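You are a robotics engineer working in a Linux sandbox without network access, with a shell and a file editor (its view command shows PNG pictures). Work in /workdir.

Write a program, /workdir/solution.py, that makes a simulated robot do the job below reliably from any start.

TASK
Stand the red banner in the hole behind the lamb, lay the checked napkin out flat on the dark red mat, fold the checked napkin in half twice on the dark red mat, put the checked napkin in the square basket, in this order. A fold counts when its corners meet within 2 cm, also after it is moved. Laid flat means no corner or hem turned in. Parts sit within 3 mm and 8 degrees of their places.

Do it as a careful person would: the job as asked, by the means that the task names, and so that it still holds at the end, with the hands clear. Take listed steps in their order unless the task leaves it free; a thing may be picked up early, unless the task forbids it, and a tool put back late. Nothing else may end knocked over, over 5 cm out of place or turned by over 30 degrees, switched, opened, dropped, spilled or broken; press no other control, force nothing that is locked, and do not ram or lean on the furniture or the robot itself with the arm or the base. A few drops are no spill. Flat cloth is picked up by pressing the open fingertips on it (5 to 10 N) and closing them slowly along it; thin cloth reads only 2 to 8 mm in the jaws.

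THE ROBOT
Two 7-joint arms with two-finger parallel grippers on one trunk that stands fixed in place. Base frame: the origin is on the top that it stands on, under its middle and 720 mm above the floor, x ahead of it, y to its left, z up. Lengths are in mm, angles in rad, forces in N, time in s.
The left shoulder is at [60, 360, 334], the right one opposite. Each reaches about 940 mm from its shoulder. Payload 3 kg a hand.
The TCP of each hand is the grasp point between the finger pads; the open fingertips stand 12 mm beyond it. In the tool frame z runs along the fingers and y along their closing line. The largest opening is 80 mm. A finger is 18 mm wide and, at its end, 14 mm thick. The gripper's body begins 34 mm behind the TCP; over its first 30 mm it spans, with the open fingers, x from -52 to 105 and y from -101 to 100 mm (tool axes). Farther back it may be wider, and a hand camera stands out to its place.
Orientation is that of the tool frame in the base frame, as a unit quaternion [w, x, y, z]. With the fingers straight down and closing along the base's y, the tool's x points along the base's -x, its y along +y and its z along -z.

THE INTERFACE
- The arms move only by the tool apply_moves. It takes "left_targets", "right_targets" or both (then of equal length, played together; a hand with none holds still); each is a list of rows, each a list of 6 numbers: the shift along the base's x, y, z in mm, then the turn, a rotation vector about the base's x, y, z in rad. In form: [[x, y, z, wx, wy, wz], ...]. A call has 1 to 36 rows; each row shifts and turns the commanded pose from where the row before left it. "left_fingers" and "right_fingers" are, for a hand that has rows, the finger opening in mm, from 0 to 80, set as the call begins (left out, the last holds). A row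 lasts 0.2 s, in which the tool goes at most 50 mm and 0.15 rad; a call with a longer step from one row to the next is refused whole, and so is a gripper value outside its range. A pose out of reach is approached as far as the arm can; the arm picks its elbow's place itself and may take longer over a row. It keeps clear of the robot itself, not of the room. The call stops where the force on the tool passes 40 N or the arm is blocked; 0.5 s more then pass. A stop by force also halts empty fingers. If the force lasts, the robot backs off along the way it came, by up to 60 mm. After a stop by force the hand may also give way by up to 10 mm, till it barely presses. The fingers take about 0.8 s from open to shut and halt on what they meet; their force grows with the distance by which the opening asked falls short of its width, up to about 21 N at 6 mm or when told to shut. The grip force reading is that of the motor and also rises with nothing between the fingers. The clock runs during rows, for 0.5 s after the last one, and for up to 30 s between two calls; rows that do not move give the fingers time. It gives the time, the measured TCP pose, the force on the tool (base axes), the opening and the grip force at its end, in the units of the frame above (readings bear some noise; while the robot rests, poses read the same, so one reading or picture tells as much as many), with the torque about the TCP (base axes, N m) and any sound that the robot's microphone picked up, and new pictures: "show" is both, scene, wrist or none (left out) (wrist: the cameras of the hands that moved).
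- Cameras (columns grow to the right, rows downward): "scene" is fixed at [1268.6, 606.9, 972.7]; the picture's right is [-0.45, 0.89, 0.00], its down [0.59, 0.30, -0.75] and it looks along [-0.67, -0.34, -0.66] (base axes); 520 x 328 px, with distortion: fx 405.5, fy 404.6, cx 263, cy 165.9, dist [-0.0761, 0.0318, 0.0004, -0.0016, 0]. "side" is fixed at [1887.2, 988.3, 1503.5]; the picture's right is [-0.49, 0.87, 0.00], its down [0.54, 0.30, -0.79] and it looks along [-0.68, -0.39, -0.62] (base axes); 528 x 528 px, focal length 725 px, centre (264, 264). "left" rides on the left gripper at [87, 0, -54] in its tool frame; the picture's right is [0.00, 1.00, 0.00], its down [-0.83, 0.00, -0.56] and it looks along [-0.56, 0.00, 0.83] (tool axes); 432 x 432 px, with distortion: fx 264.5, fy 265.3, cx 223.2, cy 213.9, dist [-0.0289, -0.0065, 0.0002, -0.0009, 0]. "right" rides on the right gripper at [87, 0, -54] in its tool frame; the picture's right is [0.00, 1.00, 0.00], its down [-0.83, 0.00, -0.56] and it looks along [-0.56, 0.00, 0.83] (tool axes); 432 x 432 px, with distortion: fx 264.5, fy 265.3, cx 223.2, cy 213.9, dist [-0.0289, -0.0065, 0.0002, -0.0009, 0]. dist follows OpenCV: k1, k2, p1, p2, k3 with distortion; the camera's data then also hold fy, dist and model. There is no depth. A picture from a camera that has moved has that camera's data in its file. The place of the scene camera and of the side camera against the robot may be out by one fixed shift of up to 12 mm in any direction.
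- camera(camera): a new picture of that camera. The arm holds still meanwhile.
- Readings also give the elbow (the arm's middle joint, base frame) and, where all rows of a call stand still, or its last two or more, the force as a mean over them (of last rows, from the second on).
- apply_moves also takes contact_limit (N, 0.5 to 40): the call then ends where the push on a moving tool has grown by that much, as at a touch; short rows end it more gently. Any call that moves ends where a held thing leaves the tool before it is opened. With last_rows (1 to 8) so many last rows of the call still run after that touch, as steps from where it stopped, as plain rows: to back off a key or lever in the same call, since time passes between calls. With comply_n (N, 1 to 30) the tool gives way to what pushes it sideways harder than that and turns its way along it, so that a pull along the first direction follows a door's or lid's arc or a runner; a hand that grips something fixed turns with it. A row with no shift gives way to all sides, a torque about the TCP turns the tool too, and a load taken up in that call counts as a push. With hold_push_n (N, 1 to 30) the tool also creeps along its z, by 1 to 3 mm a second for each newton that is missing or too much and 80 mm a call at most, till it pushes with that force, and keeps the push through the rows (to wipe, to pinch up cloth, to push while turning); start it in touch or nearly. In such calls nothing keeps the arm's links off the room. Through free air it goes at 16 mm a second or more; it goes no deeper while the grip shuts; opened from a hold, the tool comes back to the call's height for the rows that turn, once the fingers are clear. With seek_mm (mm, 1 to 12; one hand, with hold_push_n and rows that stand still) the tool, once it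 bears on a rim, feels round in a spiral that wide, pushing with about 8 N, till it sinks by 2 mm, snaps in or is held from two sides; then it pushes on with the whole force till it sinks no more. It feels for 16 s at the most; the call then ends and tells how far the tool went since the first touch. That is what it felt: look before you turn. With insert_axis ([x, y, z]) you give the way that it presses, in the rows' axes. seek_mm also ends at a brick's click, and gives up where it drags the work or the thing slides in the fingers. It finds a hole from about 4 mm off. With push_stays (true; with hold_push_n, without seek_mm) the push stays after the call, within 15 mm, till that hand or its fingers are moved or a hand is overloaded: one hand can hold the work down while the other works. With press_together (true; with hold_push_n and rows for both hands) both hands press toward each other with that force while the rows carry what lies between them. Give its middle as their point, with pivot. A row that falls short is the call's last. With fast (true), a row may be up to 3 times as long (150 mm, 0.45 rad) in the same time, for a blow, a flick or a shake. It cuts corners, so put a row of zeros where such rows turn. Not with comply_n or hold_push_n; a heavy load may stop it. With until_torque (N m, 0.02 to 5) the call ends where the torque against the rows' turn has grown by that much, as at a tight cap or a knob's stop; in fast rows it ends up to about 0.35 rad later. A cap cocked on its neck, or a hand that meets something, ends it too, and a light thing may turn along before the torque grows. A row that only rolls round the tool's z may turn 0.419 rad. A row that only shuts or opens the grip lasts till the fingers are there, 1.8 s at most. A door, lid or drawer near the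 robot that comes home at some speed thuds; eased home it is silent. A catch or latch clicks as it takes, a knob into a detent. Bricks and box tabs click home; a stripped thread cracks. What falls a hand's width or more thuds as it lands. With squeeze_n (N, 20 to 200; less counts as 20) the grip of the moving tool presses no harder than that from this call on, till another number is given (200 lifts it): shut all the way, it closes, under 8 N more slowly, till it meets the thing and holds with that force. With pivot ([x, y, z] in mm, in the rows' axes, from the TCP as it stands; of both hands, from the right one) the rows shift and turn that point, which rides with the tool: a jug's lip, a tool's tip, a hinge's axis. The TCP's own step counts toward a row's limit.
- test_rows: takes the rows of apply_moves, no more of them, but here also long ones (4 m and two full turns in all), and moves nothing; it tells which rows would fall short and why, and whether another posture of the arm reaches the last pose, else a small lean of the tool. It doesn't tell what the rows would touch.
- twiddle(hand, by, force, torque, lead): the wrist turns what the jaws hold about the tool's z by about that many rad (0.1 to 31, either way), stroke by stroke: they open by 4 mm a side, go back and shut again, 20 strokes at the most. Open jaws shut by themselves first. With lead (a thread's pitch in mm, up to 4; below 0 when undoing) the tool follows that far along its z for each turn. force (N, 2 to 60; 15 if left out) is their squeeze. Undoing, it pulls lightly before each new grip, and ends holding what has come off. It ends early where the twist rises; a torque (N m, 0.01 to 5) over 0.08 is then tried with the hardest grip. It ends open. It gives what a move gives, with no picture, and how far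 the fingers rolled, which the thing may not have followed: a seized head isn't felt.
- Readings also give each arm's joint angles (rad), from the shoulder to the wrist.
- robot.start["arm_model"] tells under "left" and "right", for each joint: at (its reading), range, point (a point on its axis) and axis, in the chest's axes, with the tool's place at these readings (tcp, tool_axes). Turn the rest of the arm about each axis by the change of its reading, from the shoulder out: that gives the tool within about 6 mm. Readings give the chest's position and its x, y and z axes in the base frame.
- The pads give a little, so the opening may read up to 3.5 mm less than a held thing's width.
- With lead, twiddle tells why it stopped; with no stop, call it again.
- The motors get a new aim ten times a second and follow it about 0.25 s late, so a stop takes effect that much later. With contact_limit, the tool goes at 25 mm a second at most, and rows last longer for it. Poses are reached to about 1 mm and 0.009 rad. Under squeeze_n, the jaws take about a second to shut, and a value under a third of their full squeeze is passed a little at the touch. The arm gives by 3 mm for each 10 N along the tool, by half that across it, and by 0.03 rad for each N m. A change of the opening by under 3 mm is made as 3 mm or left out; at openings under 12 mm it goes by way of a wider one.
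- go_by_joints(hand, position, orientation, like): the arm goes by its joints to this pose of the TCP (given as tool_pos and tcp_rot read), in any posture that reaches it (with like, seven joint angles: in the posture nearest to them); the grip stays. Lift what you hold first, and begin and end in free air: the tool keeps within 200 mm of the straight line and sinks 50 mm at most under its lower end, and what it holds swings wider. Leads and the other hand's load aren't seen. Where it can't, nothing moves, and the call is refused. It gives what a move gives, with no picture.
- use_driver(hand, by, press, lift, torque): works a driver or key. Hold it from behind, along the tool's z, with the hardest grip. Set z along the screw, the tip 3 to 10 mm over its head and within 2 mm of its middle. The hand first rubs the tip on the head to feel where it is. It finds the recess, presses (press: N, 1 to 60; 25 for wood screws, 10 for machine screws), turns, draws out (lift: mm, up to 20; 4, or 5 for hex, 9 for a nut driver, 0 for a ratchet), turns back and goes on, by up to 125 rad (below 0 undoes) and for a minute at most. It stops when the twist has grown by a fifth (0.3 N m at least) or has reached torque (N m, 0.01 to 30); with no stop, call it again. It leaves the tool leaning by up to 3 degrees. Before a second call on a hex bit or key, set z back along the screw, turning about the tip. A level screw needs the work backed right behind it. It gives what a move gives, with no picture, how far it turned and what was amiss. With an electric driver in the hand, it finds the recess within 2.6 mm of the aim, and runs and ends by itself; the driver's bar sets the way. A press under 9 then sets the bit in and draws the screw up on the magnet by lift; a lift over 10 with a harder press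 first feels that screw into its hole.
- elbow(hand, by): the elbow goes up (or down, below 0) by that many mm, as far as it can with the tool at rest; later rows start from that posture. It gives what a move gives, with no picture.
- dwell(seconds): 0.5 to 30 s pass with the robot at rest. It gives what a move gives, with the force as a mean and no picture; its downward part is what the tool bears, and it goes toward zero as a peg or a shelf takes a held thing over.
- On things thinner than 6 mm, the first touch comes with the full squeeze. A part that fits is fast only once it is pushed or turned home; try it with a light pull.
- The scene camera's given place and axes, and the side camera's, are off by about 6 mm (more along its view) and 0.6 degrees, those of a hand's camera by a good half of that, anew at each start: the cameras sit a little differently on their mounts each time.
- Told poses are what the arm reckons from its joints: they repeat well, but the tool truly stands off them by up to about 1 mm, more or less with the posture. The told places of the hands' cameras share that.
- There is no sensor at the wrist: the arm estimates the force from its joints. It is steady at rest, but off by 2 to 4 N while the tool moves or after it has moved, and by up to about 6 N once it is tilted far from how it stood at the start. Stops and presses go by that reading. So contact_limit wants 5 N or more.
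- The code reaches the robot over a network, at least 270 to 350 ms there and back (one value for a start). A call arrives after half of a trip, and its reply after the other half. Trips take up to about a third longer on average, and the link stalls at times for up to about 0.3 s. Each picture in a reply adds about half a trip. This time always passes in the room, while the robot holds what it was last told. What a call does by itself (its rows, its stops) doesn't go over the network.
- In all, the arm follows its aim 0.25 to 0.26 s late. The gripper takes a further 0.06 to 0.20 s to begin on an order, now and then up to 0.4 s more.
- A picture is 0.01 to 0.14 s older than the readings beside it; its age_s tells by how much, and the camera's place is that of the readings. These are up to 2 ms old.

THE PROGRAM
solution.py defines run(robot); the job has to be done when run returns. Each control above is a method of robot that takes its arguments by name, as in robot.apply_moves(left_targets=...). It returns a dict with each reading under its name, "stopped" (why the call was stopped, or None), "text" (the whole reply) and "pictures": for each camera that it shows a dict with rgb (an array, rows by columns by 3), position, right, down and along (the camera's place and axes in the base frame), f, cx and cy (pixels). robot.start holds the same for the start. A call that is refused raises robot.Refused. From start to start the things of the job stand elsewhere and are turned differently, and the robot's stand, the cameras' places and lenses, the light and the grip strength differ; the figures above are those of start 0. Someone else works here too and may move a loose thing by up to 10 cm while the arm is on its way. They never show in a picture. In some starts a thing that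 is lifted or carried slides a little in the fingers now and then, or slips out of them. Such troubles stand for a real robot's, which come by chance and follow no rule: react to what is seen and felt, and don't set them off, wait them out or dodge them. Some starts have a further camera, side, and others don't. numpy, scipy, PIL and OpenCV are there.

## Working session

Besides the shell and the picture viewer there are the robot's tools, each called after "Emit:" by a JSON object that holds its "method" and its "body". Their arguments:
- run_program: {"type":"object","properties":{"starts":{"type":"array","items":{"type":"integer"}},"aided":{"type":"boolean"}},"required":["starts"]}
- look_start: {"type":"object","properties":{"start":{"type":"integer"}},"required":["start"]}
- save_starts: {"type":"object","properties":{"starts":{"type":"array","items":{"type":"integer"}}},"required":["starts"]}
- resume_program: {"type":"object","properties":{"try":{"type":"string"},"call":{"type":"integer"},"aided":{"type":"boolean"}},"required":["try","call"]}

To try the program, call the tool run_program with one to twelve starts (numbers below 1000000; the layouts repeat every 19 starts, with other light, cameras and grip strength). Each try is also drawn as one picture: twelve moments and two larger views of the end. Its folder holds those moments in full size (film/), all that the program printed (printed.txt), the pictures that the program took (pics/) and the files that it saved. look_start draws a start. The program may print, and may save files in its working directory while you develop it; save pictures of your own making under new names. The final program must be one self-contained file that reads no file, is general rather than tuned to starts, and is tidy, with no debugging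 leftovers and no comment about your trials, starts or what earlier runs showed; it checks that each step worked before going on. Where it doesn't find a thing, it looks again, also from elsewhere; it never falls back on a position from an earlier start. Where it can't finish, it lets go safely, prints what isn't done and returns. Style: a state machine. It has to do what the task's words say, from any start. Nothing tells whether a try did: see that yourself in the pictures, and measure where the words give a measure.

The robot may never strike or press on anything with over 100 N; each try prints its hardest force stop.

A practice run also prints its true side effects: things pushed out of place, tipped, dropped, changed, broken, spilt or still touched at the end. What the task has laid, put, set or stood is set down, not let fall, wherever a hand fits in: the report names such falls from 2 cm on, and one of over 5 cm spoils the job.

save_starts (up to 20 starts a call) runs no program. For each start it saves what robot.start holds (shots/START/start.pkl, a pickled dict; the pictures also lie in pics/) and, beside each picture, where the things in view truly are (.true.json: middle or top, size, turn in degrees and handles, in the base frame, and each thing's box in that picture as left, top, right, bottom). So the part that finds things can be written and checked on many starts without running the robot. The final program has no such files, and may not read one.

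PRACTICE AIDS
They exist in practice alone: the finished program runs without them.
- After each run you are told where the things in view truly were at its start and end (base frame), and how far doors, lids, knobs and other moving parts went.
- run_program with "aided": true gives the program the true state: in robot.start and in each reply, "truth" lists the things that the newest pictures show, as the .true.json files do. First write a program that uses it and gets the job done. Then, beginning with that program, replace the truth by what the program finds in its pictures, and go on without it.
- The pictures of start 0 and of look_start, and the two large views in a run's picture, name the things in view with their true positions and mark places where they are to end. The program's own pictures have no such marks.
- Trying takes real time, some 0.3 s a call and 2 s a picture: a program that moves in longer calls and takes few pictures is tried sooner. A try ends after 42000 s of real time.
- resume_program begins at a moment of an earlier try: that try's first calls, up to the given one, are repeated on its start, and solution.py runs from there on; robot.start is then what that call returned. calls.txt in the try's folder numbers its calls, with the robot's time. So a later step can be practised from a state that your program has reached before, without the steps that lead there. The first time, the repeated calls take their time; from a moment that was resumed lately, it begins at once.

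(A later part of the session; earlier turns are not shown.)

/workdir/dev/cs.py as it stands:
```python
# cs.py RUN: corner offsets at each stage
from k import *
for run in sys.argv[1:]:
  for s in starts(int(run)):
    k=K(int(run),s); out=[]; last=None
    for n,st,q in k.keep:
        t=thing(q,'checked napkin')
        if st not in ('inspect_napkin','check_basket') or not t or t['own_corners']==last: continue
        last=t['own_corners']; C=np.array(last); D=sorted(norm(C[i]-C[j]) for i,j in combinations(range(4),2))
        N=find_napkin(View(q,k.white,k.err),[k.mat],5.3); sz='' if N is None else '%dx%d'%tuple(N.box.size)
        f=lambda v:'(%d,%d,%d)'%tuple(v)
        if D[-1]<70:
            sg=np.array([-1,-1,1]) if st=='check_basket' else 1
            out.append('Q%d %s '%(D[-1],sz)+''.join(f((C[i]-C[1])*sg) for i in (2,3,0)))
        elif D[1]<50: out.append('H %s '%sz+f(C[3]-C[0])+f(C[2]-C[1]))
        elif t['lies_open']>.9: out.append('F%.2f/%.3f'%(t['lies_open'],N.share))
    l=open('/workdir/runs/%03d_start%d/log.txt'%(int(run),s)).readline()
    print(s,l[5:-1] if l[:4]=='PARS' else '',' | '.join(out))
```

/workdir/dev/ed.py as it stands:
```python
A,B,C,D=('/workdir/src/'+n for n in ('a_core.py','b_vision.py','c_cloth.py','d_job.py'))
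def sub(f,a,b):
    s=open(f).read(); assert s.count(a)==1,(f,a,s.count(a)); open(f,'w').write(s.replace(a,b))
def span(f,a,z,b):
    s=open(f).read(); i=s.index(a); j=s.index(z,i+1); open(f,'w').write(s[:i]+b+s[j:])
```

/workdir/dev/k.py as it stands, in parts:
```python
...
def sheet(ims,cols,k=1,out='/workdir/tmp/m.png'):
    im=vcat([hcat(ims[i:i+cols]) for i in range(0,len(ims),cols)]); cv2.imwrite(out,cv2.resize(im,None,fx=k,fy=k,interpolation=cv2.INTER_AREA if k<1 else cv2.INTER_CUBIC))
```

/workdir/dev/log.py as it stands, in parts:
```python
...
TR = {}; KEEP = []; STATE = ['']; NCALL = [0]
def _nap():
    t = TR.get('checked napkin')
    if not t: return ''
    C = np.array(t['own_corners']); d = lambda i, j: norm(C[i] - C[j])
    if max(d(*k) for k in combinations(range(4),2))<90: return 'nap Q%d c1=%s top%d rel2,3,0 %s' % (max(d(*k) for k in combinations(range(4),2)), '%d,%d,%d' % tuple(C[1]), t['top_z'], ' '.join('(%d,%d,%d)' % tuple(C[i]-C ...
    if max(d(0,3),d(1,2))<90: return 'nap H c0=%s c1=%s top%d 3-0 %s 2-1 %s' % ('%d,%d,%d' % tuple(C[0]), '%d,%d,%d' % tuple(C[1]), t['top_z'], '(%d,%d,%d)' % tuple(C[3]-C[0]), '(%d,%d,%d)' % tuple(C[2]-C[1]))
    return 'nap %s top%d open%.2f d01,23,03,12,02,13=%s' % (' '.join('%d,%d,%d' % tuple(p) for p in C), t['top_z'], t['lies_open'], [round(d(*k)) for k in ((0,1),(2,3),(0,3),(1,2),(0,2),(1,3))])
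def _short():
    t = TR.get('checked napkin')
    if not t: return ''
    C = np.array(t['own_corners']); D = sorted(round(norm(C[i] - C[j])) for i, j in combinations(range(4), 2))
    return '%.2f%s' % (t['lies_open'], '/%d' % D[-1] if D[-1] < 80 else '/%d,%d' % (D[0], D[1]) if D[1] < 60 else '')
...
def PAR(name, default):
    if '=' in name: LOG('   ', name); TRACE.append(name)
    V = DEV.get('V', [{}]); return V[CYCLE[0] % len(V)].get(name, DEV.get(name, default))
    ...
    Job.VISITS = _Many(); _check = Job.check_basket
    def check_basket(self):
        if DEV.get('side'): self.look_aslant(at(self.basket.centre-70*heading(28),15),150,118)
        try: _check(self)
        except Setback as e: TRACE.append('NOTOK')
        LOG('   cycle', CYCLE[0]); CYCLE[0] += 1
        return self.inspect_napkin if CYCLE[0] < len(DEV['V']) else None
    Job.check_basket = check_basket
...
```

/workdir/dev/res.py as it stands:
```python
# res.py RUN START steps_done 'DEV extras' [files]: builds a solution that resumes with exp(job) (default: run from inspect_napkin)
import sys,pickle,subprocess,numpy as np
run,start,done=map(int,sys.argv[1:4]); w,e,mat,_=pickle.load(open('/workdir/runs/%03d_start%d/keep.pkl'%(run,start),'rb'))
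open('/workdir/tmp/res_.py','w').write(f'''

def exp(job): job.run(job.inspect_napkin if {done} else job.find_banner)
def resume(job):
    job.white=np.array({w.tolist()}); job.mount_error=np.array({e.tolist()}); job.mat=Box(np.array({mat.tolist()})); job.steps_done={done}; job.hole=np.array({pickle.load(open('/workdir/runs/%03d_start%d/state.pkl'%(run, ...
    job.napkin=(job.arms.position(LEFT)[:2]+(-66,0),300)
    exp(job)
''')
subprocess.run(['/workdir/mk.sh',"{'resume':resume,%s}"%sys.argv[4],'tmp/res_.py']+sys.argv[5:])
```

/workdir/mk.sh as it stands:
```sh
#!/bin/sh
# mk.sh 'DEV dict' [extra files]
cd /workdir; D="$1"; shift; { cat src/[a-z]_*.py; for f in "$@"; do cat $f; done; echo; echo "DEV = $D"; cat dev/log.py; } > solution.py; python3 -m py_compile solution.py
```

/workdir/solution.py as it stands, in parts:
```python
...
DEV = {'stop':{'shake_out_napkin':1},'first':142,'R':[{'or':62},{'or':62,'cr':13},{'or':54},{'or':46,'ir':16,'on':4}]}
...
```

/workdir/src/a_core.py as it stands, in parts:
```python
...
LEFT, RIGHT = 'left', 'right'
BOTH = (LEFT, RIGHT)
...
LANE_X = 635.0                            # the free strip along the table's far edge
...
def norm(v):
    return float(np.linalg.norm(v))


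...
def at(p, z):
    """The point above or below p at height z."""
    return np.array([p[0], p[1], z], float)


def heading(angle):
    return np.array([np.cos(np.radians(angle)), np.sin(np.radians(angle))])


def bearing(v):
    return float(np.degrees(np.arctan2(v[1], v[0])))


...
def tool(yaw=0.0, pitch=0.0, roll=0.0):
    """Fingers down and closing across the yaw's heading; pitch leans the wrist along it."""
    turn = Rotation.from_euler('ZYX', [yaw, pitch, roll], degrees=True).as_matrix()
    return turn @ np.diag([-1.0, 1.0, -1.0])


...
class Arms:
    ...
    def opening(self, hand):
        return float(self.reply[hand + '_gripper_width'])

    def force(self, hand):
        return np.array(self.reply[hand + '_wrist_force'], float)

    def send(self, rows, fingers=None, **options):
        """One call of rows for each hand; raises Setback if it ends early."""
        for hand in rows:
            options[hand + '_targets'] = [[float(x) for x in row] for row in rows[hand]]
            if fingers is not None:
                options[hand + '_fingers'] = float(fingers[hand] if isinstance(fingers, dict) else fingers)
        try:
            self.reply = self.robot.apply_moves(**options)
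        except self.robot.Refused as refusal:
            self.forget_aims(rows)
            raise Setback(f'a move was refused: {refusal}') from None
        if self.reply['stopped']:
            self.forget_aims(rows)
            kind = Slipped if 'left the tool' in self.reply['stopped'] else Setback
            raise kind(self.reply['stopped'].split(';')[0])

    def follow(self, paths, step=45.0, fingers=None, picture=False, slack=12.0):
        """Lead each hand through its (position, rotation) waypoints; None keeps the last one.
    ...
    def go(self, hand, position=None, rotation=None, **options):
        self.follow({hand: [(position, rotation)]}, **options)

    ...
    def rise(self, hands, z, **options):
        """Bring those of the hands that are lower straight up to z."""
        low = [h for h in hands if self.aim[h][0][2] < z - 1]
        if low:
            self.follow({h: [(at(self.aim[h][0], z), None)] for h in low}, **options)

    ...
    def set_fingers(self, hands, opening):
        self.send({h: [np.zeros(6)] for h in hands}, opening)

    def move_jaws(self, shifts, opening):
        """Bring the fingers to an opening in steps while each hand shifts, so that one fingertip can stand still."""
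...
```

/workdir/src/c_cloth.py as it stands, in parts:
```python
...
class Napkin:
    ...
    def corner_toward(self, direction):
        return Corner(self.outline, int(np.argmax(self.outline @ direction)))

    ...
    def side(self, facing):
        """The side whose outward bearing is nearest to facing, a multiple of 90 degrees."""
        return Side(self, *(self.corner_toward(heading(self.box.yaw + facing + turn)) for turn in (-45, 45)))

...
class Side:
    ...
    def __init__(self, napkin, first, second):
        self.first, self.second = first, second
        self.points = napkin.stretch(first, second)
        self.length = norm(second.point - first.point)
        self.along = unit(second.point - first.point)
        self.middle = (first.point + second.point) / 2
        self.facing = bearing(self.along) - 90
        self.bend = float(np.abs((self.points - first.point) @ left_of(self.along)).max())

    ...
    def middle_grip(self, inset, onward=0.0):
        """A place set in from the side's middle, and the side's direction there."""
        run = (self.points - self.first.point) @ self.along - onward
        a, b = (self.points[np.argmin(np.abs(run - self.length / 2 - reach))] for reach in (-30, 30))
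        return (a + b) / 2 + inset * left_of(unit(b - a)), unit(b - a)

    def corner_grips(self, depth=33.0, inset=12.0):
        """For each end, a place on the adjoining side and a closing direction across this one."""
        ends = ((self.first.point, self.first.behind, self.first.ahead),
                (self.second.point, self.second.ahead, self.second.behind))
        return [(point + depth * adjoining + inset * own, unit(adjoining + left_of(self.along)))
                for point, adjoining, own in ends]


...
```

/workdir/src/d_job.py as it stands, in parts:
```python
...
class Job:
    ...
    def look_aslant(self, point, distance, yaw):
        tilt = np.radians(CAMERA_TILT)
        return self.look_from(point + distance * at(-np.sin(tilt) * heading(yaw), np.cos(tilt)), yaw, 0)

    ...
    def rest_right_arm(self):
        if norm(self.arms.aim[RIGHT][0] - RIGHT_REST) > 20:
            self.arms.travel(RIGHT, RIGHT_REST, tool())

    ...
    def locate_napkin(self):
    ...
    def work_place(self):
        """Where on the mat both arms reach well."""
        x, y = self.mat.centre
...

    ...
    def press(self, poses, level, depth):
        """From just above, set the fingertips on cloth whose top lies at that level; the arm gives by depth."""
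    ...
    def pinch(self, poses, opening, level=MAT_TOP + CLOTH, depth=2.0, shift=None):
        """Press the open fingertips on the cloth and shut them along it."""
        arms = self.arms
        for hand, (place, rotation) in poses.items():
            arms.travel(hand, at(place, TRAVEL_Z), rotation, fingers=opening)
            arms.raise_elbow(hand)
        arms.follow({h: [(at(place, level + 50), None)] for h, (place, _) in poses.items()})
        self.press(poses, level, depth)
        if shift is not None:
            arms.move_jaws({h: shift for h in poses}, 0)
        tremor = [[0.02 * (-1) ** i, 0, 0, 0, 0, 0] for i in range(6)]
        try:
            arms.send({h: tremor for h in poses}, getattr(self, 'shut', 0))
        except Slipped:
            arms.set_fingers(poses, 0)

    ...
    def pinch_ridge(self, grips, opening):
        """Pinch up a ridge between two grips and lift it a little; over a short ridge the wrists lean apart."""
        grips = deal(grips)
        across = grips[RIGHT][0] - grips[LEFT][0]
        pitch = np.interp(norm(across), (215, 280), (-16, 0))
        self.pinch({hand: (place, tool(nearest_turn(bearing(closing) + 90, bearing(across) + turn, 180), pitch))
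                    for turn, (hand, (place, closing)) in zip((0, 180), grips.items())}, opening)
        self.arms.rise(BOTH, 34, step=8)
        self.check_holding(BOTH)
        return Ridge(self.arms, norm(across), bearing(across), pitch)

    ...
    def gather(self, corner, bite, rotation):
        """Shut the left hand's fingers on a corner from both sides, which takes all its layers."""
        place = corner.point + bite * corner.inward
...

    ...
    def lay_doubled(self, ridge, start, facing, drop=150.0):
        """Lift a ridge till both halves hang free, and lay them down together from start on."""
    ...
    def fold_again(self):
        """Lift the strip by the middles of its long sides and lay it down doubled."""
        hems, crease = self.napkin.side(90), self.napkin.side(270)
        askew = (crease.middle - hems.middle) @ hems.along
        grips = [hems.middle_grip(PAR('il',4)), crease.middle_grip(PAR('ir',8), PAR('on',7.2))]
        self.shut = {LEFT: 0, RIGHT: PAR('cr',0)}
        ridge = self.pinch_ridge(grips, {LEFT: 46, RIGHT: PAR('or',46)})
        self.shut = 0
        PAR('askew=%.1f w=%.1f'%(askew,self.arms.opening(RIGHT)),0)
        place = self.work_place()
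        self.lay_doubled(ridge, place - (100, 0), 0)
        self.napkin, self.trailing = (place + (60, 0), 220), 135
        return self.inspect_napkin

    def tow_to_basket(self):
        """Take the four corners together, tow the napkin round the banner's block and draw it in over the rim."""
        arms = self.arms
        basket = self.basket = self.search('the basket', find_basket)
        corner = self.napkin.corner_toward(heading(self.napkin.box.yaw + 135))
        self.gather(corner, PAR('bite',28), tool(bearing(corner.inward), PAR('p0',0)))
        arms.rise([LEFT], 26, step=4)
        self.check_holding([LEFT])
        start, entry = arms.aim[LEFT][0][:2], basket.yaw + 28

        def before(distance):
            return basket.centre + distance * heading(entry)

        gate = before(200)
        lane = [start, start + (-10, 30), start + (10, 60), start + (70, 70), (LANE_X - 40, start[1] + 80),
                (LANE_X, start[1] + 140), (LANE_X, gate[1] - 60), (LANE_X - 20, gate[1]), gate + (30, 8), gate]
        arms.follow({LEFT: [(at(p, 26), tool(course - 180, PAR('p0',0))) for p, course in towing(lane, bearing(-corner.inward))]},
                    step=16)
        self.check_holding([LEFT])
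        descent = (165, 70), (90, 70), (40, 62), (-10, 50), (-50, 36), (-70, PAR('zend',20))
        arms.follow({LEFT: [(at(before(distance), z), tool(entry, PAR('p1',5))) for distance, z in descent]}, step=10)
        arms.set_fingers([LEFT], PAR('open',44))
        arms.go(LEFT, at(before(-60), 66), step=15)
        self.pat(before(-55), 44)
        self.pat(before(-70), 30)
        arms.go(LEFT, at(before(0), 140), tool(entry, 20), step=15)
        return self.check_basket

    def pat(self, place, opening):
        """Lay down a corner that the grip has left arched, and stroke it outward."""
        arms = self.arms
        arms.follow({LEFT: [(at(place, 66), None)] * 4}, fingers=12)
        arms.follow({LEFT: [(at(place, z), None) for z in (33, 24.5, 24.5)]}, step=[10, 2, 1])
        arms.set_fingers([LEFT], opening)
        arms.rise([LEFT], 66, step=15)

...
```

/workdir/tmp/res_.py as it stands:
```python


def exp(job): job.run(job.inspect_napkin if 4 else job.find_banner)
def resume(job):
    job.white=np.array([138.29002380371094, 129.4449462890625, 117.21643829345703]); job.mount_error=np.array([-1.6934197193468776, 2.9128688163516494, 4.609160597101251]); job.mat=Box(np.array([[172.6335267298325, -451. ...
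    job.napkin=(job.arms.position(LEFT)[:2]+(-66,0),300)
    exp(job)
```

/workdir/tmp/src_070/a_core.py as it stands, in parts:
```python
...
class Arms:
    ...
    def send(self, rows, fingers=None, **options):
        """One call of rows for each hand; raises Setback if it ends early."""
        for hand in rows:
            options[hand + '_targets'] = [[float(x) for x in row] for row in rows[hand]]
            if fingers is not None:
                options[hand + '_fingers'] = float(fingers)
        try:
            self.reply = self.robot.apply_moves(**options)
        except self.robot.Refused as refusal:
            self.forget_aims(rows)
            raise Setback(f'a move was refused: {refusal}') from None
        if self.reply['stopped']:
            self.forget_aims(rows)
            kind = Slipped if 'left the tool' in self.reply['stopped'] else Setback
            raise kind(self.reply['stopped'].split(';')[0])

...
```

View /workdir/tmp/m.png

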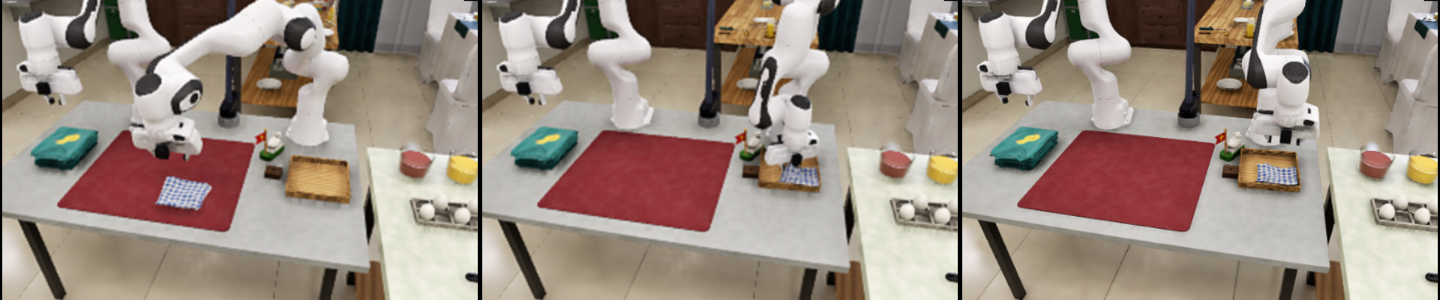

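```bash
cd /workdir/dev; cat > x22.py <<'EOF'

def exp(job):
    arms=job.arms; G=DEV.get
    nap=job.locate_napkin(); STATE[0]='x'; DEV['pics']=['x']
    def say(t): print(t,_nap()[4:].split(' open')[0],'w%.1f %.1f'%(arms.opening(LEFT),arms.opening(RIGHT)))
    end=nap.side(0); corner=end.second; lean=G('lean',-22)
    DEV['pics']=[]
    job.gather(corner,G('bite',30),tool(bearing(corner.inward)))
    arms.rise([LEFT],28,step=4)
    turn=bearing(-end.along)
    arms.go(LEFT,None,tool(turn,lean))
    place,closing=end.corner_grips(G('depth',33),G('inset',8))[0]
    job.pinch({RIGHT:(place,tool(turn+180,lean))},46)
    DEV['pics']=['x']
    arms.rise(BOTH,34,step=8); say('pinched')
    L,R=arms.aim[LEFT][0],arms.aim[RIGHT][0]; width=(R-L)[:2]@heading(turn); lag=(L-R)[:2]@heading(turn+90); print(width,lag)
    y=-30
    def lead(pts,**o):
        arms.follow({LEFT:[((x,y+width/2,z),tool(-90,lean)) for x,z,a in pts],
                     RIGHT:[((x-lag*np.cos(np.radians(a)),y-width/2,z-lag*np.sin(np.radians(a))),tool(90,lean)) for x,z,a in pts]},**o)
    X=G('X',610)
    lead([(X-40,150,60),(X,315,90),(X,315,90),(X,315,90)],step=20); say('hang')
    lead([(X-20,300,100),(X-100,270,110),(X-170,220,115),(X-260,150,115)],step=14); say('drag')
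    lead([(X-190,150,90),(X-140,130,70)],step=10); say('back')
    C=np.array(TR['checked napkin']['own_corners']); T=(C[1]+C[2])/2
    y=T[1]-G('dy',20)-width/2; x=T[0]-G('dx',20)
    lead([(x-45,95,40),(x-12,55,20),(x,28,0),(x,24,0)],step=[10,10,8,3]); say('down')
    arms.move_jaws({RIGHT:at((6,0),0)},30); arms.rise([RIGHT],60,step=10); arms.go(RIGHT,arms.aim[RIGHT][0]+(0,-150,140)); say('right off')
    arms.go(LEFT,None,tool(-135,0))
    arms.set_fingers([LEFT],50); arms.rise([LEFT],70,step=10); say('left off')
    job.napkin=(np.array([x-55,y]),220); STATE[0]='inspect_napkin'; job.rest_right_arm(); job.locate_napkin()
EOF
python3 res.py 82 136 3 "" dev/x22.py; cat ws.sh rp.py wp.py
```

```text
#!/bin/sh
for d in /workdir/runs/0$1_*; do /workdir/dev/lg.sh $(basename $d) 900 | sed -n '/== fold_once/,/== check/p' | grep -o "w[0-9]\.[0-9] .*\|== [fts]" | sed 's/| r.*w/,/; s/stopped.*/!/' | uniq | tr -d '\n '; echo; done
# rp.py RUN...: both wrist pictures round the fingers, for each call that showed both
from k import *
rows=[]
for r in sys.argv[1:]:
  fs=sorted(glob.glob('/workdir/runs/%03d_*/pics/*_right.png'%int(r)))[-6:]
  for cam in ('left','right'):
    ims=[np.clip(cv2.imread(f.replace('right',cam))[205:385,110:336]*1.5,0,255).astype(np.uint8) for f in fs]
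    rows.append(hcat([i if cam=='right' else i[:,::-1].copy() for i in ims]))
cv2.imwrite('/workdir/tmp/m.png',vcat(rows))
# wp.py RUN n [cams]: whole wrist pictures of the last n calls
from k import *
rows=[]
for cam in (sys.argv+['left,right'])[3].split(','):
    fs=sorted(glob.glob('/workdir/runs/%03d_*/pics/*_%s.png'%(int(sys.argv[1]),cam)))[-int(sys.argv[2]):]
    rows.append(hcat([cv2.resize(np.clip(cv2.imread(f)[:380,26:406]*1.4,0,255).astype(np.uint8),(220,220),interpolation=cv2.INTER_AREA) for f in fs]))
cv2.imwrite('/workdir/tmp/m.png',vcat(rows))
```

Emit:
{"method": "resume_program", "body": {"try": "082_start136", "call": 66, "aided": true}}

```text
start 136: the program ran to its end; ended at 291 s after 29 calls; force stops 0; side effects: none; picture: runs/084_start136/film.png
truly, at the start (base frame, mm): plaster lamb middle [225.0, 224.0, 40.0], turned 161.0 degrees; easter banner middle [430.0, 217.0, 73.0], turned -98.0 degrees; checked napkin middle [599.0, 322.0, 11.0], its own corners [[504.0, 440.0, 1.0], [507.0, 224.0, 1.0], [690.0, 192.0, 1.0], [683.0, 427.0, 1.0]], 48% lying open; dark red mat top [419.0, -157.0, 4.0], turned -89.0 degrees; square basket top [361.0, 413.0, 5.0], turned -90.0 degrees; square basket middle [361.0, 413.0, 15.0], turned -90.0 degrees; dark red mat middle [419.0, -157.0, 2.0], turned -89.0 degrees; white egg middle [546.0, 742.0, 71.0], turned 0.0 degrees; white egg middle [494.0, 794.0, 71.0], turned 0.0 degrees; dye bowl middle [290.0, 750.0, 80.0], turned 0.0 degrees; banner block middle [433.0, 244.0, 12.0], turned -98.0 degrees
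truly, at the end (base frame, mm): plaster lamb middle [225.0, 224.0, 40.0], turned 161.0 degrees; easter banner middle [290.0, 196.0, 71.0], turned -34.0 degrees; checked napkin middle [402.0, -20.0, 14.0], its own corners [[455.0, 46.0, 14.0], [396.0, 49.0, 5.0], [485.0, 53.0, 5.0], [422.0, 38.0, 7.0]], 30% lying open; dark red mat top [419.0, -157.0, 4.0], turned -89.0 degrees; square basket top [361.0, 413.0, 5.0], turned -90.0 degrees; dark red mat middle [419.0, -157.0, 2.0], turned -89.0 degrees; small t-shirt middle [369.0, -584.0, 52.0], its own corners (two of the hem, then the upper outer ends) [[479.0, -559.0, 55.0], [476.0, -634.0, 49.0], [397.0, -651.0, 51.0], [400.0, -521.0, 52.0]], the middle of its top edge [480.0, -582.0, 51.0], 29% lying open; folded t-shirt middle [376.0, -582.0, 31.0], turned -89.0 degrees; folded t-shirt middle [387.0, -589.0, 10.0], turned -91.0 degrees; banner block middle [433.0, 244.0, 12.0], turned -98.0 degrees
pinched H c0=615,9,27 c1=368,5,5 top56 3-0 (-10,-23,-9) 2-1 (-18,-11,0) w3.2 0.0
123.19482578111686 12.867890569947843
hang H c0=619,58,308 c1=529,66,105 top335 3-0 (-10,-23,-9) 2-1 (40,1,-41) w3.2 0.0
drag H c0=359,58,143 c1=397,51,5 top170 3-0 (-10,-23,-10) 2-1 (87,4,0) w3.2 0.0
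back H c0=479,58,123 c1=397,51,5 top151 3-0 (-9,-23,-9) 2-1 (86,4,0) w3.2 0.0
down Q89 c1=396,50,5 top54 rel2,3,0 (89,3,0) (24,-13,2) (33,10,12) w3.1 0.0
right off Q89 c1=396,50,5 top54 rel2,3,0 (89,3,0) (24,-14,2) (33,10,12) w3.2 30.0
left off Q89 c1=396,49,5 top51 rel2,3,0 (89,4,0) (26,-11,2) (59,-3,9) w50.1 30.0
t=291 real 212
```

```bash
cd /workdir/dev; cut -c1-150 ../runs/084_start136/log.txt | head -24; cat > sc.py <<'EOF'
# sc.py RUN n: crops of the scene pictures
from k import *
fs=sorted(glob.glob('/workdir/runs/%03d_*/pics/*_scene.png'%int(sys.argv[1])))[:int(sys.argv[2])]
sheet([cv2.imread(f)[20:230,90:310] for f in fs],4,1.5)
EOF
python3 sc.py 84 8
```

```text
  #1 t205 l [510.8, -67.8, 212.3] F[-1, 0, -1] w79.9 
      plaster lamb [225.0, 224.0, 40.0] 161.0 0 [0.0, 80.0]
      easter banner [290.0, 196.0, 71.0] -34.0 4 [1.0, 141.0]
      nap H c0=627,4,5 c1=327,6,6 top17 3-0 (-6,-6,0) 2-1 (-5,-1,-1)
      dark red mat [419.0, -157.0, 2.0] -89.0 0 [0.0, 4.0]
      banner block [433.0, 244.0, 12.0] -98.0 0 [0.0, 24.0]
  #2 t207 l [515.9, -66.8, 286.3] F[0, 0, 0] w79.9 
  #3 t212 l [605.3, -17.6, 200.5] F[0, -1, 1] w79.9 
  #4 elbow left 0.7 0.337 [604.9, -18.0, 200.5]
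  #5 t216 l [604.4, -17.8, 54.7] F[-1, 0, -1] w79.9 
  #6 t217 l [604.7, -17.3, 54.9] F[-1, -1, -1] w79.9 
  #7 t220 l [604.6, -17.9, 16.2] F[0, 0, 1] w79.7 
  #8 t227 l [604.2, -17.9, 16.2] F[-1, -1, 2] w3.2 
  #9 t228 l [604.3, -17.4, 27.9] F[-2, 0, 0] w3.2 
  #10 t231 l [604.6, -17.8, 28.4] F[-2, -1, 0] w3.2 
  #11 t235 r [582.7, -140.2, 199.6] F[-2, -1, -1] w46.1 
  #12 t236 r [582.9, -139.7, 55.6] F[0, 0, 0] w46.1 
  #13 t238 r [582.8, -139.6, 55.4] F[0, 0, -1] w46.1 
  #14 t241 r [582.9, -139.6, 19.6] F[-2, 1, 5] w46.3 
  #15 t244 r [582.2, -139.5, 20.0] F[-2, 2, 9] w0.0 
  #16 t245 l [604.5, -17.7, 34.0] F[0, 1, -2] w3.2 | r [582.9, -139.5, 34.2] F[0, -2, -1] w0.0 
      nap H c0=615,9,27 c1=368,5,5 top56 3-0 (-10,-23,-9) 2-1 (-18,-11,0)
  #17 t250 l [609.5, 31.3, 314.6] F[-1, 0, -1] w3.2 | r [610.2, -92.2, 301.7] F[-2, 0, 0] w0.0 
      nap H c0=619,58,308 c1=529,66,105 top335 3-0 (-10,-23,-9) 2-1 (40,1,-41)
```

View /workdir/tmp/m.png

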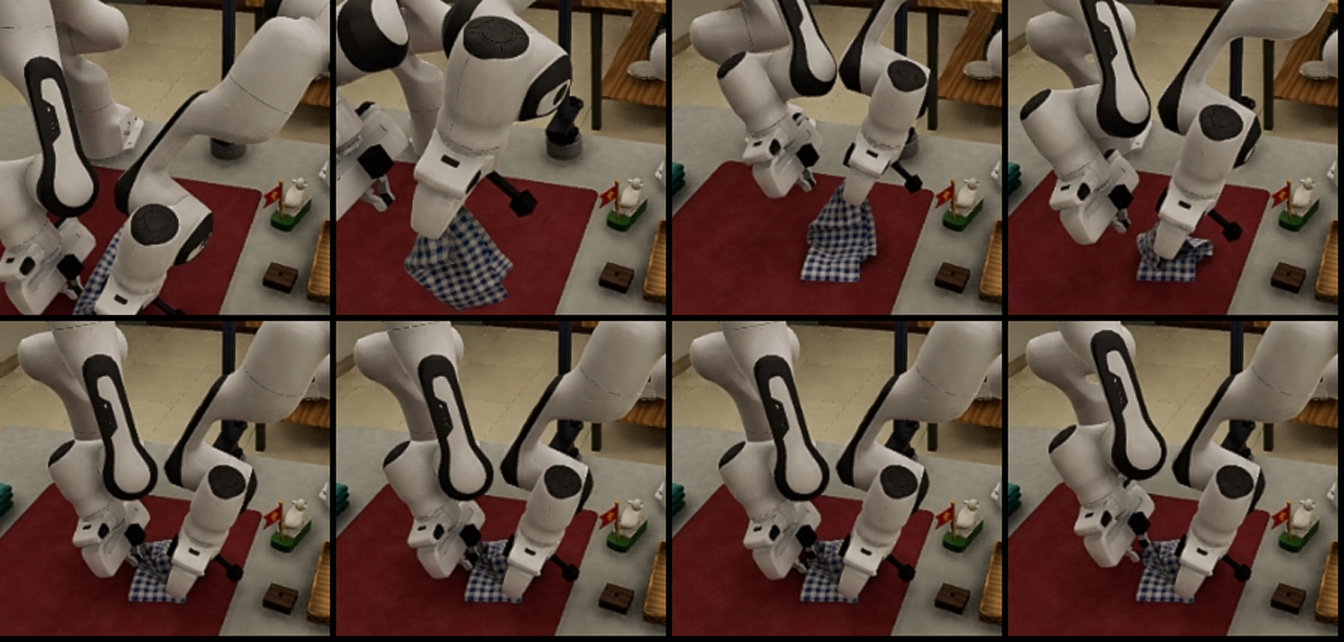

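```bash
cd /workdir/dev; grep -h -B1 "seen share 0.9" ../runs/08[23]*/log.txt | grep nap | awk '{print $3}' | cut -d, -f3 | tr '\n' ' '; cat > x23.py <<'EOF'

def exp(job):
    arms=job.arms; G=DEV.get; STATE[0]='x'; DEV['pics']=['x']
    def say(t): print(t,TR['square basket']['centre'][:2],end=' ')
    arms.go(LEFT); say('start')
    before=lambda d: np.array([361.5,411.3])+d*heading(28)
    for d,z in (165,70),(128,70),(90,70),(40,62),(-10,50),(-50,36):
        arms.go(LEFT,at(before(d),z),tool(28,5),step=10); say(d)
EOF
python3 res.py 83 144 4 "" dev/x23.py
```

```text
5 5 11 9 13 18 5 5 5 5 7 5 5 5 9 7 12 5 6 6 6 19 5 5 5 25 17 22 5 
```

Emit:
{"method": "resume_program", "body": {"try": "083_start144", "call": 94, "aided": true}}

```text
start 144: the program ran to its end; ended at 296 s after 7 calls; force stops 0; side effects: checked napkin is still touched; picture: runs/085_start144/film.png
truly, at the start (base frame, mm): plaster lamb middle [214.0, 226.0, 40.0], turned 154.0 degrees; easter banner middle [355.0, 222.0, 73.0], turned -94.0 degrees; checked napkin middle [599.0, 322.0, 11.0], its own corners [[504.0, 440.0, 1.0], [507.0, 224.0, 1.0], [690.0, 192.0, 1.0], [683.0, 427.0, 1.0]], 48% lying open; dark red mat top [414.0, -150.0, 4.0], turned -90.0 degrees; square basket top [361.0, 413.0, 5.0], turned -90.0 degrees; square basket middle [361.0, 413.0, 15.0], turned -90.0 degrees; white egg middle [546.0, 742.0, 71.0], turned 0.0 degrees; dark red mat middle [414.0, -150.0, 2.0], turned -90.0 degrees; white egg middle [494.0, 794.0, 71.0], turned 0.0 degrees; dye bowl middle [290.0, 750.0, 80.0], turned 0.0 degrees; banner block middle [357.0, 249.0, 12.0], turned -94.0 degrees; boiled egg tray middle [520.0, 820.0, 50.0], turned 90.0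 degrees
truly, at the end (base frame, mm): plaster lamb middle [214.0, 226.0, 40.0], turned 154.0 degrees; easter banner middle [275.0, 189.0, 71.0], turned -41.0 degrees; checked napkin middle [374.0, 417.0, 27.0], its own corners [[292.0, 374.0, 22.0], [313.0, 385.0, 30.0], [312.0, 385.0, 29.0], [305.0, 380.0, 22.0]], 21% lying open; dark red mat top [414.0, -150.0, 4.0], turned -90.0 degrees; square basket top [315.0, 380.0, 5.0], turned -87.0 degrees; square basket middle [315.0, 380.0, 15.0], turned -87.0 degrees; banner block middle [354.0, 241.0, 12.0], turned -87.0 degrees; small t-shirt middle [369.0, -584.0, 52.0], its own corners (two of the hem, then the upper outer ends) [[479.0, -559.0, 55.0], [476.0, -634.0, 49.0], [397.0, -651.0, 51.0], [400.0, -521.0, 52.0]], the middle of its top edge [480.0, -582.0, 51.0], 29% lying open; folded t-shirt middle [376.0, -582.0, 31.0], turned -89.0 degrees; folded t-shirt middle [387.0, -589.0, 10.0], turned -91.0 degrees; dye bowl middle [290.0, 750.0, 80.0], turned 0.0 degrees; white egg middle [546.0, 742.0, 71.0], turned 0.0 degrees; white egg middle [494.0, 794.0, 71.0], turned 0.0 degrees; dark red mat middle [414.0, -150.0, 2.0], turned -90.0 degrees
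start [361.0, 413.0] 165 [361.0, 413.0] 128 [361.0, 413.0] 90 [361.0, 413.0] 40 [338.0, 396.0] -10 [315.0, 380.0] -50 [315.0, 380.0] t=296 real 59
```

```bash
cd /workdir/dev; grep "== fold_once" ../runs/083_start15[02]/log.txt; cat > x24.py <<'EOF'

def exp(job):
    arms=job.arms; G=DEV.get
    nap=job.locate_napkin(); STATE[0]='x'; DEV['pics']=['x']
    def say(t): print(t,TR['checked napkin']['own_corners'][1],'F%d'%arms.force(LEFT)[2],end=' ')
    c=nap.corner_toward(heading(135)); p=c.point; inw=heading(-45); say('start')
    job.look_aslant(at(p+15*inw,10),130,-135); 
    R=tool(-135)
    arms.follow({LEFT:[(at(p+50*inw,60),R),(None,None),(None,None),(None,None)]},fingers=0)
    arms.follow({LEFT:[(at(p+50*inw,24),R),(at(p+40*inw,20),R),(at(p+5*inw,20),R),(None,None)]},step=[10,3,4,1]); say('stroked')
    arms.rise([LEFT],60,step=10); arms.follow({LEFT:[(None,None)]*4},fingers=80); say('up')
    arms.follow({LEFT:[(None,None)]*4},fingers=0)
    job.press({LEFT:(p+5*inw,R)},5.3,2); arms.follow({LEFT:[(None,None)]*10}); say('pressed')
    arms.rise([LEFT],60,step=10); arms.follow({LEFT:[(None,None)]*4},fingers=80); say('up')
EOF
python3 res.py 83 150 2 "" dev/x24.py
```

```text
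../runs/083_start150/log.txt:== fold_once after call 49
../runs/083_start152/log.txt:== fold_once after call 49
```

Emit:
{"method": "resume_program", "body": {"try": "083_start150", "call": 49, "aided": true}}

```text
start 150: the program ran to its end; ended at 189 s after 11 calls; force stops 1, the hardest at 56 N; side effects: checked napkin is still touched; picture: runs/086_start150/film.png
truly, at the start (base frame, mm): plaster lamb middle [267.0, 217.0, 40.0], turned -179.0 degrees; easter banner middle [392.0, 206.0, 73.0], turned -73.0 degrees; checked napkin middle [599.0, 322.0, 11.0], its own corners [[504.0, 440.0, 1.0], [507.0, 224.0, 1.0], [690.0, 192.0, 1.0], [683.0, 427.0, 1.0]], 48% lying open; dark red mat top [424.0, -152.0, 4.0], turned -92.0 degrees; square basket top [361.0, 413.0, 5.0], turned -90.0 degrees; dark red mat middle [424.0, -152.0, 2.0], turned -92.0 degrees; square basket middle [361.0, 413.0, 15.0], turned -90.0 degrees; banner block middle [383.0, 232.0, 12.0], turned -73.0 degrees; white egg middle [546.0, 742.0, 71.0], turned 0.0 degrees
truly, at the end (base frame, mm): plaster lamb middle [267.0, 217.0, 40.0], turned -179.0 degrees; easter banner middle [336.0, 205.0, 71.0], turned -27.0 degrees; checked napkin middle [475.0, -49.0, 6.0], its own corners [[628.0, 107.0, 5.0], [329.0, 98.0, 4.0], [334.0, -200.0, 11.0], [626.0, -187.0, 5.0]], 97% lying open; dark red mat top [424.0, -152.0, 4.0], turned -92.0 degrees; square basket top [361.0, 413.0, 5.0], turned -90.0 degrees; banner block middle [383.0, 231.0, 12.0], turned -73.0 degrees; dark red mat middle [424.0, -152.0, 2.0], turned -92.0 degrees; small t-shirt middle [369.0, -584.0, 52.0], its own corners (two of the hem, then the upper outer ends) [[479.0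, -559.0, 55.0], [476.0, -634.0, 49.0], [397.0, -651.0, 51.0], [400.0, -521.0, 52.0]], the middle of its top edge [480.0, -582.0, 51.0], 29% lying open; folded t-shirt middle [376.0, -582.0, 31.0], turned -89.0 degrees; square basket middle [361.0, 413.0, 15.0], turned -90.0 degrees; folded t-shirt middle [387.0, -589.0, 10.0], turned -91.0 degrees
start [339.0, 87.0, 25.0] F-2 stroked [329.0, 98.0, 6.0] F-1 up [333.0, 94.0, 19.0] F-2            ~~~~~~~~~~~~~^^^^^
  File "solution.py", line 1192, in resume
    exp(job)
    ~~~^^^^^
  File "solution.py", line 1205, in exp
    job.press({LEFT:(p+5*inw,R)},5.3,2); arms.follow({LEFT:[(None,None)]*10}); say('pressed')
                                         ~~~~~~~~~~~^^^^^^^^^^^^^^^^^^^^^^^^^
  File "solution.py", line 181, in follow
    self.send({h: r[first:last] for h, r in rows.items()}, None if first else fingers, **options)
    ~~~~~~~~~^^^^^^^^^^^^^^^^^^^^^^^^^^^^^^^^^^^^^^^^^^^^^^^^^^^^^^^^^^^^^^^^^^^^^^^^^^^^^^^^^^^^
  File "solution.py", line 1232, in send
    try: _send(self, rows, fingers, **o)
         ~~~~~^^^^^^^^^^^^^^^^^^^^^^^^^^
  File "solution.py", line 156, in send
    raise kind(self.reply['stopped'].split(';')[0])
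<run_path>.Setback: stopped in row 1 (left hand): the force on the tool passed its limit at 56 N (the readings are from after the stop)

t=188 real 48
```

```bash
cd /workdir/dev; python3 - <<'EOF'
from k import *
fs=sorted(glob.glob('/workdir/runs/086_*/pics/*_left.png')); print(len(fs))
n=len(fs)
sheet([np.clip(cv2.imread(fs[i])*1.3,0,255).astype(np.uint8) for i in (n-11,n-7,n-1)],3,0.9)
EOF
```

```text
12
```

View /workdir/tmp/m.png

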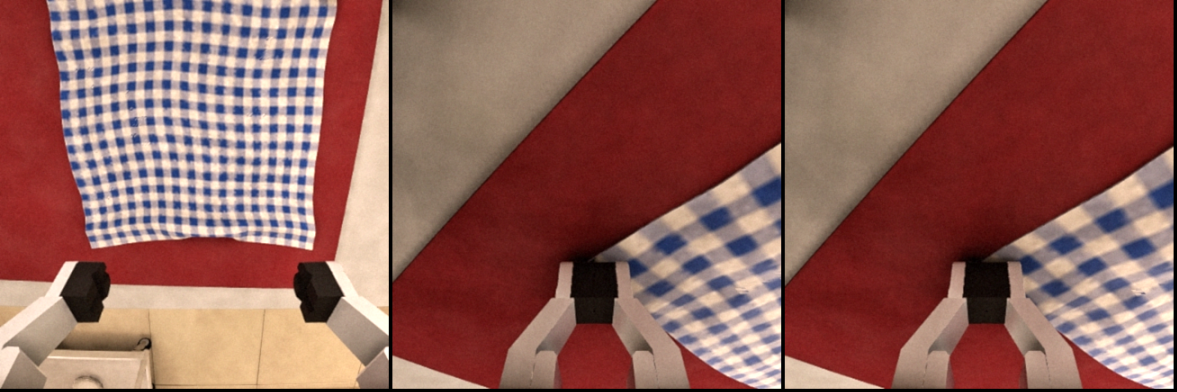

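```bash
cd /workdir/dev; cat > /tmp/e.py <<'EOF'
from ed import *
sub(A,"float(fingers[hand] if isinstance(fingers, dict) else fingers)","float(fingers)")
sub(D,"getattr(self, 'shut', 0))","0)")
span(D,"        hems, crease = self.napkin.side(90)","        return self.inspect_napkin","""        hems, crease = self.napkin.side(90), self.napkin.side(270)
        ridge = self.pinch_ridge([hems.middle_grip(PAR('il',4)), crease.middle_grip(PAR('ir',16), PAR('on',3))], 46)
        place = self.work_place()
        self.lay_doubled(ridge, place + (135, 0), 180)
        self.napkin, self.trailing = (place - (25, 0), 220), 45
""")
sub(C,"""        self.middle = (first.point + second.point) / 2
""","")
sub(D,"np.interp(norm(across), (215, 280), (-16, 0))","np.interp(norm(across), (120, 215, 280), (-23, -16, 0))")
sub(D,"self.napkin.box.yaw + 135","self.napkin.box.yaw + 45")
span(D,"        lane = [start,","        arms.follow({LEFT: [(at(p, 26)","""        lane = [start, start + (40, 30), (LANE_X - 30, start[1] + 60), (LANE_X, start[1] + 120),
                (LANE_X, gate[1] - 60), (LANE_X - 20, gate[1]), gate + (30, 8), gate]
""")
sub(D,"descent = (165, 70), (90, 70), (40, 62), (-10, 50),","h = PAR('h',0)\n        descent = (165, 70 + h), (90, 70 + h), (40, 62 + h), (-10, 50 + h * .7),")
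span(D,"        self.pat(before(-55), 44)","        arms.go(LEFT, at(before(0), 140)","""        arms.go(LEFT, picture=True); PAR('pre=' + _short(), 0)
        self.pat(before(PAR('pat',-72)))
""")
span(D,"    def pat(","    def check_basket","""    def pat(self, place):
        \"\"\"Lay down a corner that the grip has left arched.\"\"\"
        arms = self.arms
        arms.follow({LEFT: [(at(place, 66), None)] * 4}, fingers=0)
        arms.follow({LEFT: [(at(place, z), None) for z in (33, 25.5, 25.5, 66)]}, step=[10, 2, 1, 15])

""")
EOF
PYTHONPATH=. python3 /tmp/e.py; sed -i "s/''.join(f((C\[i\]-C\[1\])\*sg) for i in (2,3,0))/''.join(f((C[i]-C[0])*sg) for i in (3,2,1))/" cs.py; sed -i "s/'nap Q%d c1=%s top%d rel2,3,0 %s'/'nap Q%d c1=%s top%d rel3,2,1 %s'/; s/tuple(C\[i\]-C\[1\]) for i in (2,3,0)/tuple(C[i]-C[0]) for i in (3,2,1)/" log.py; cd ..; ./mk.sh "{'stop':{'shake_out_napkin':1},'first':154,'il':4,'R':[{'ir':15,'on':4},{'ir':15,'on':0,'h':25},{'ir':22,'on':4,'h':25},{'ir':22,'on':0}]}"
```

```text
(no output)
```

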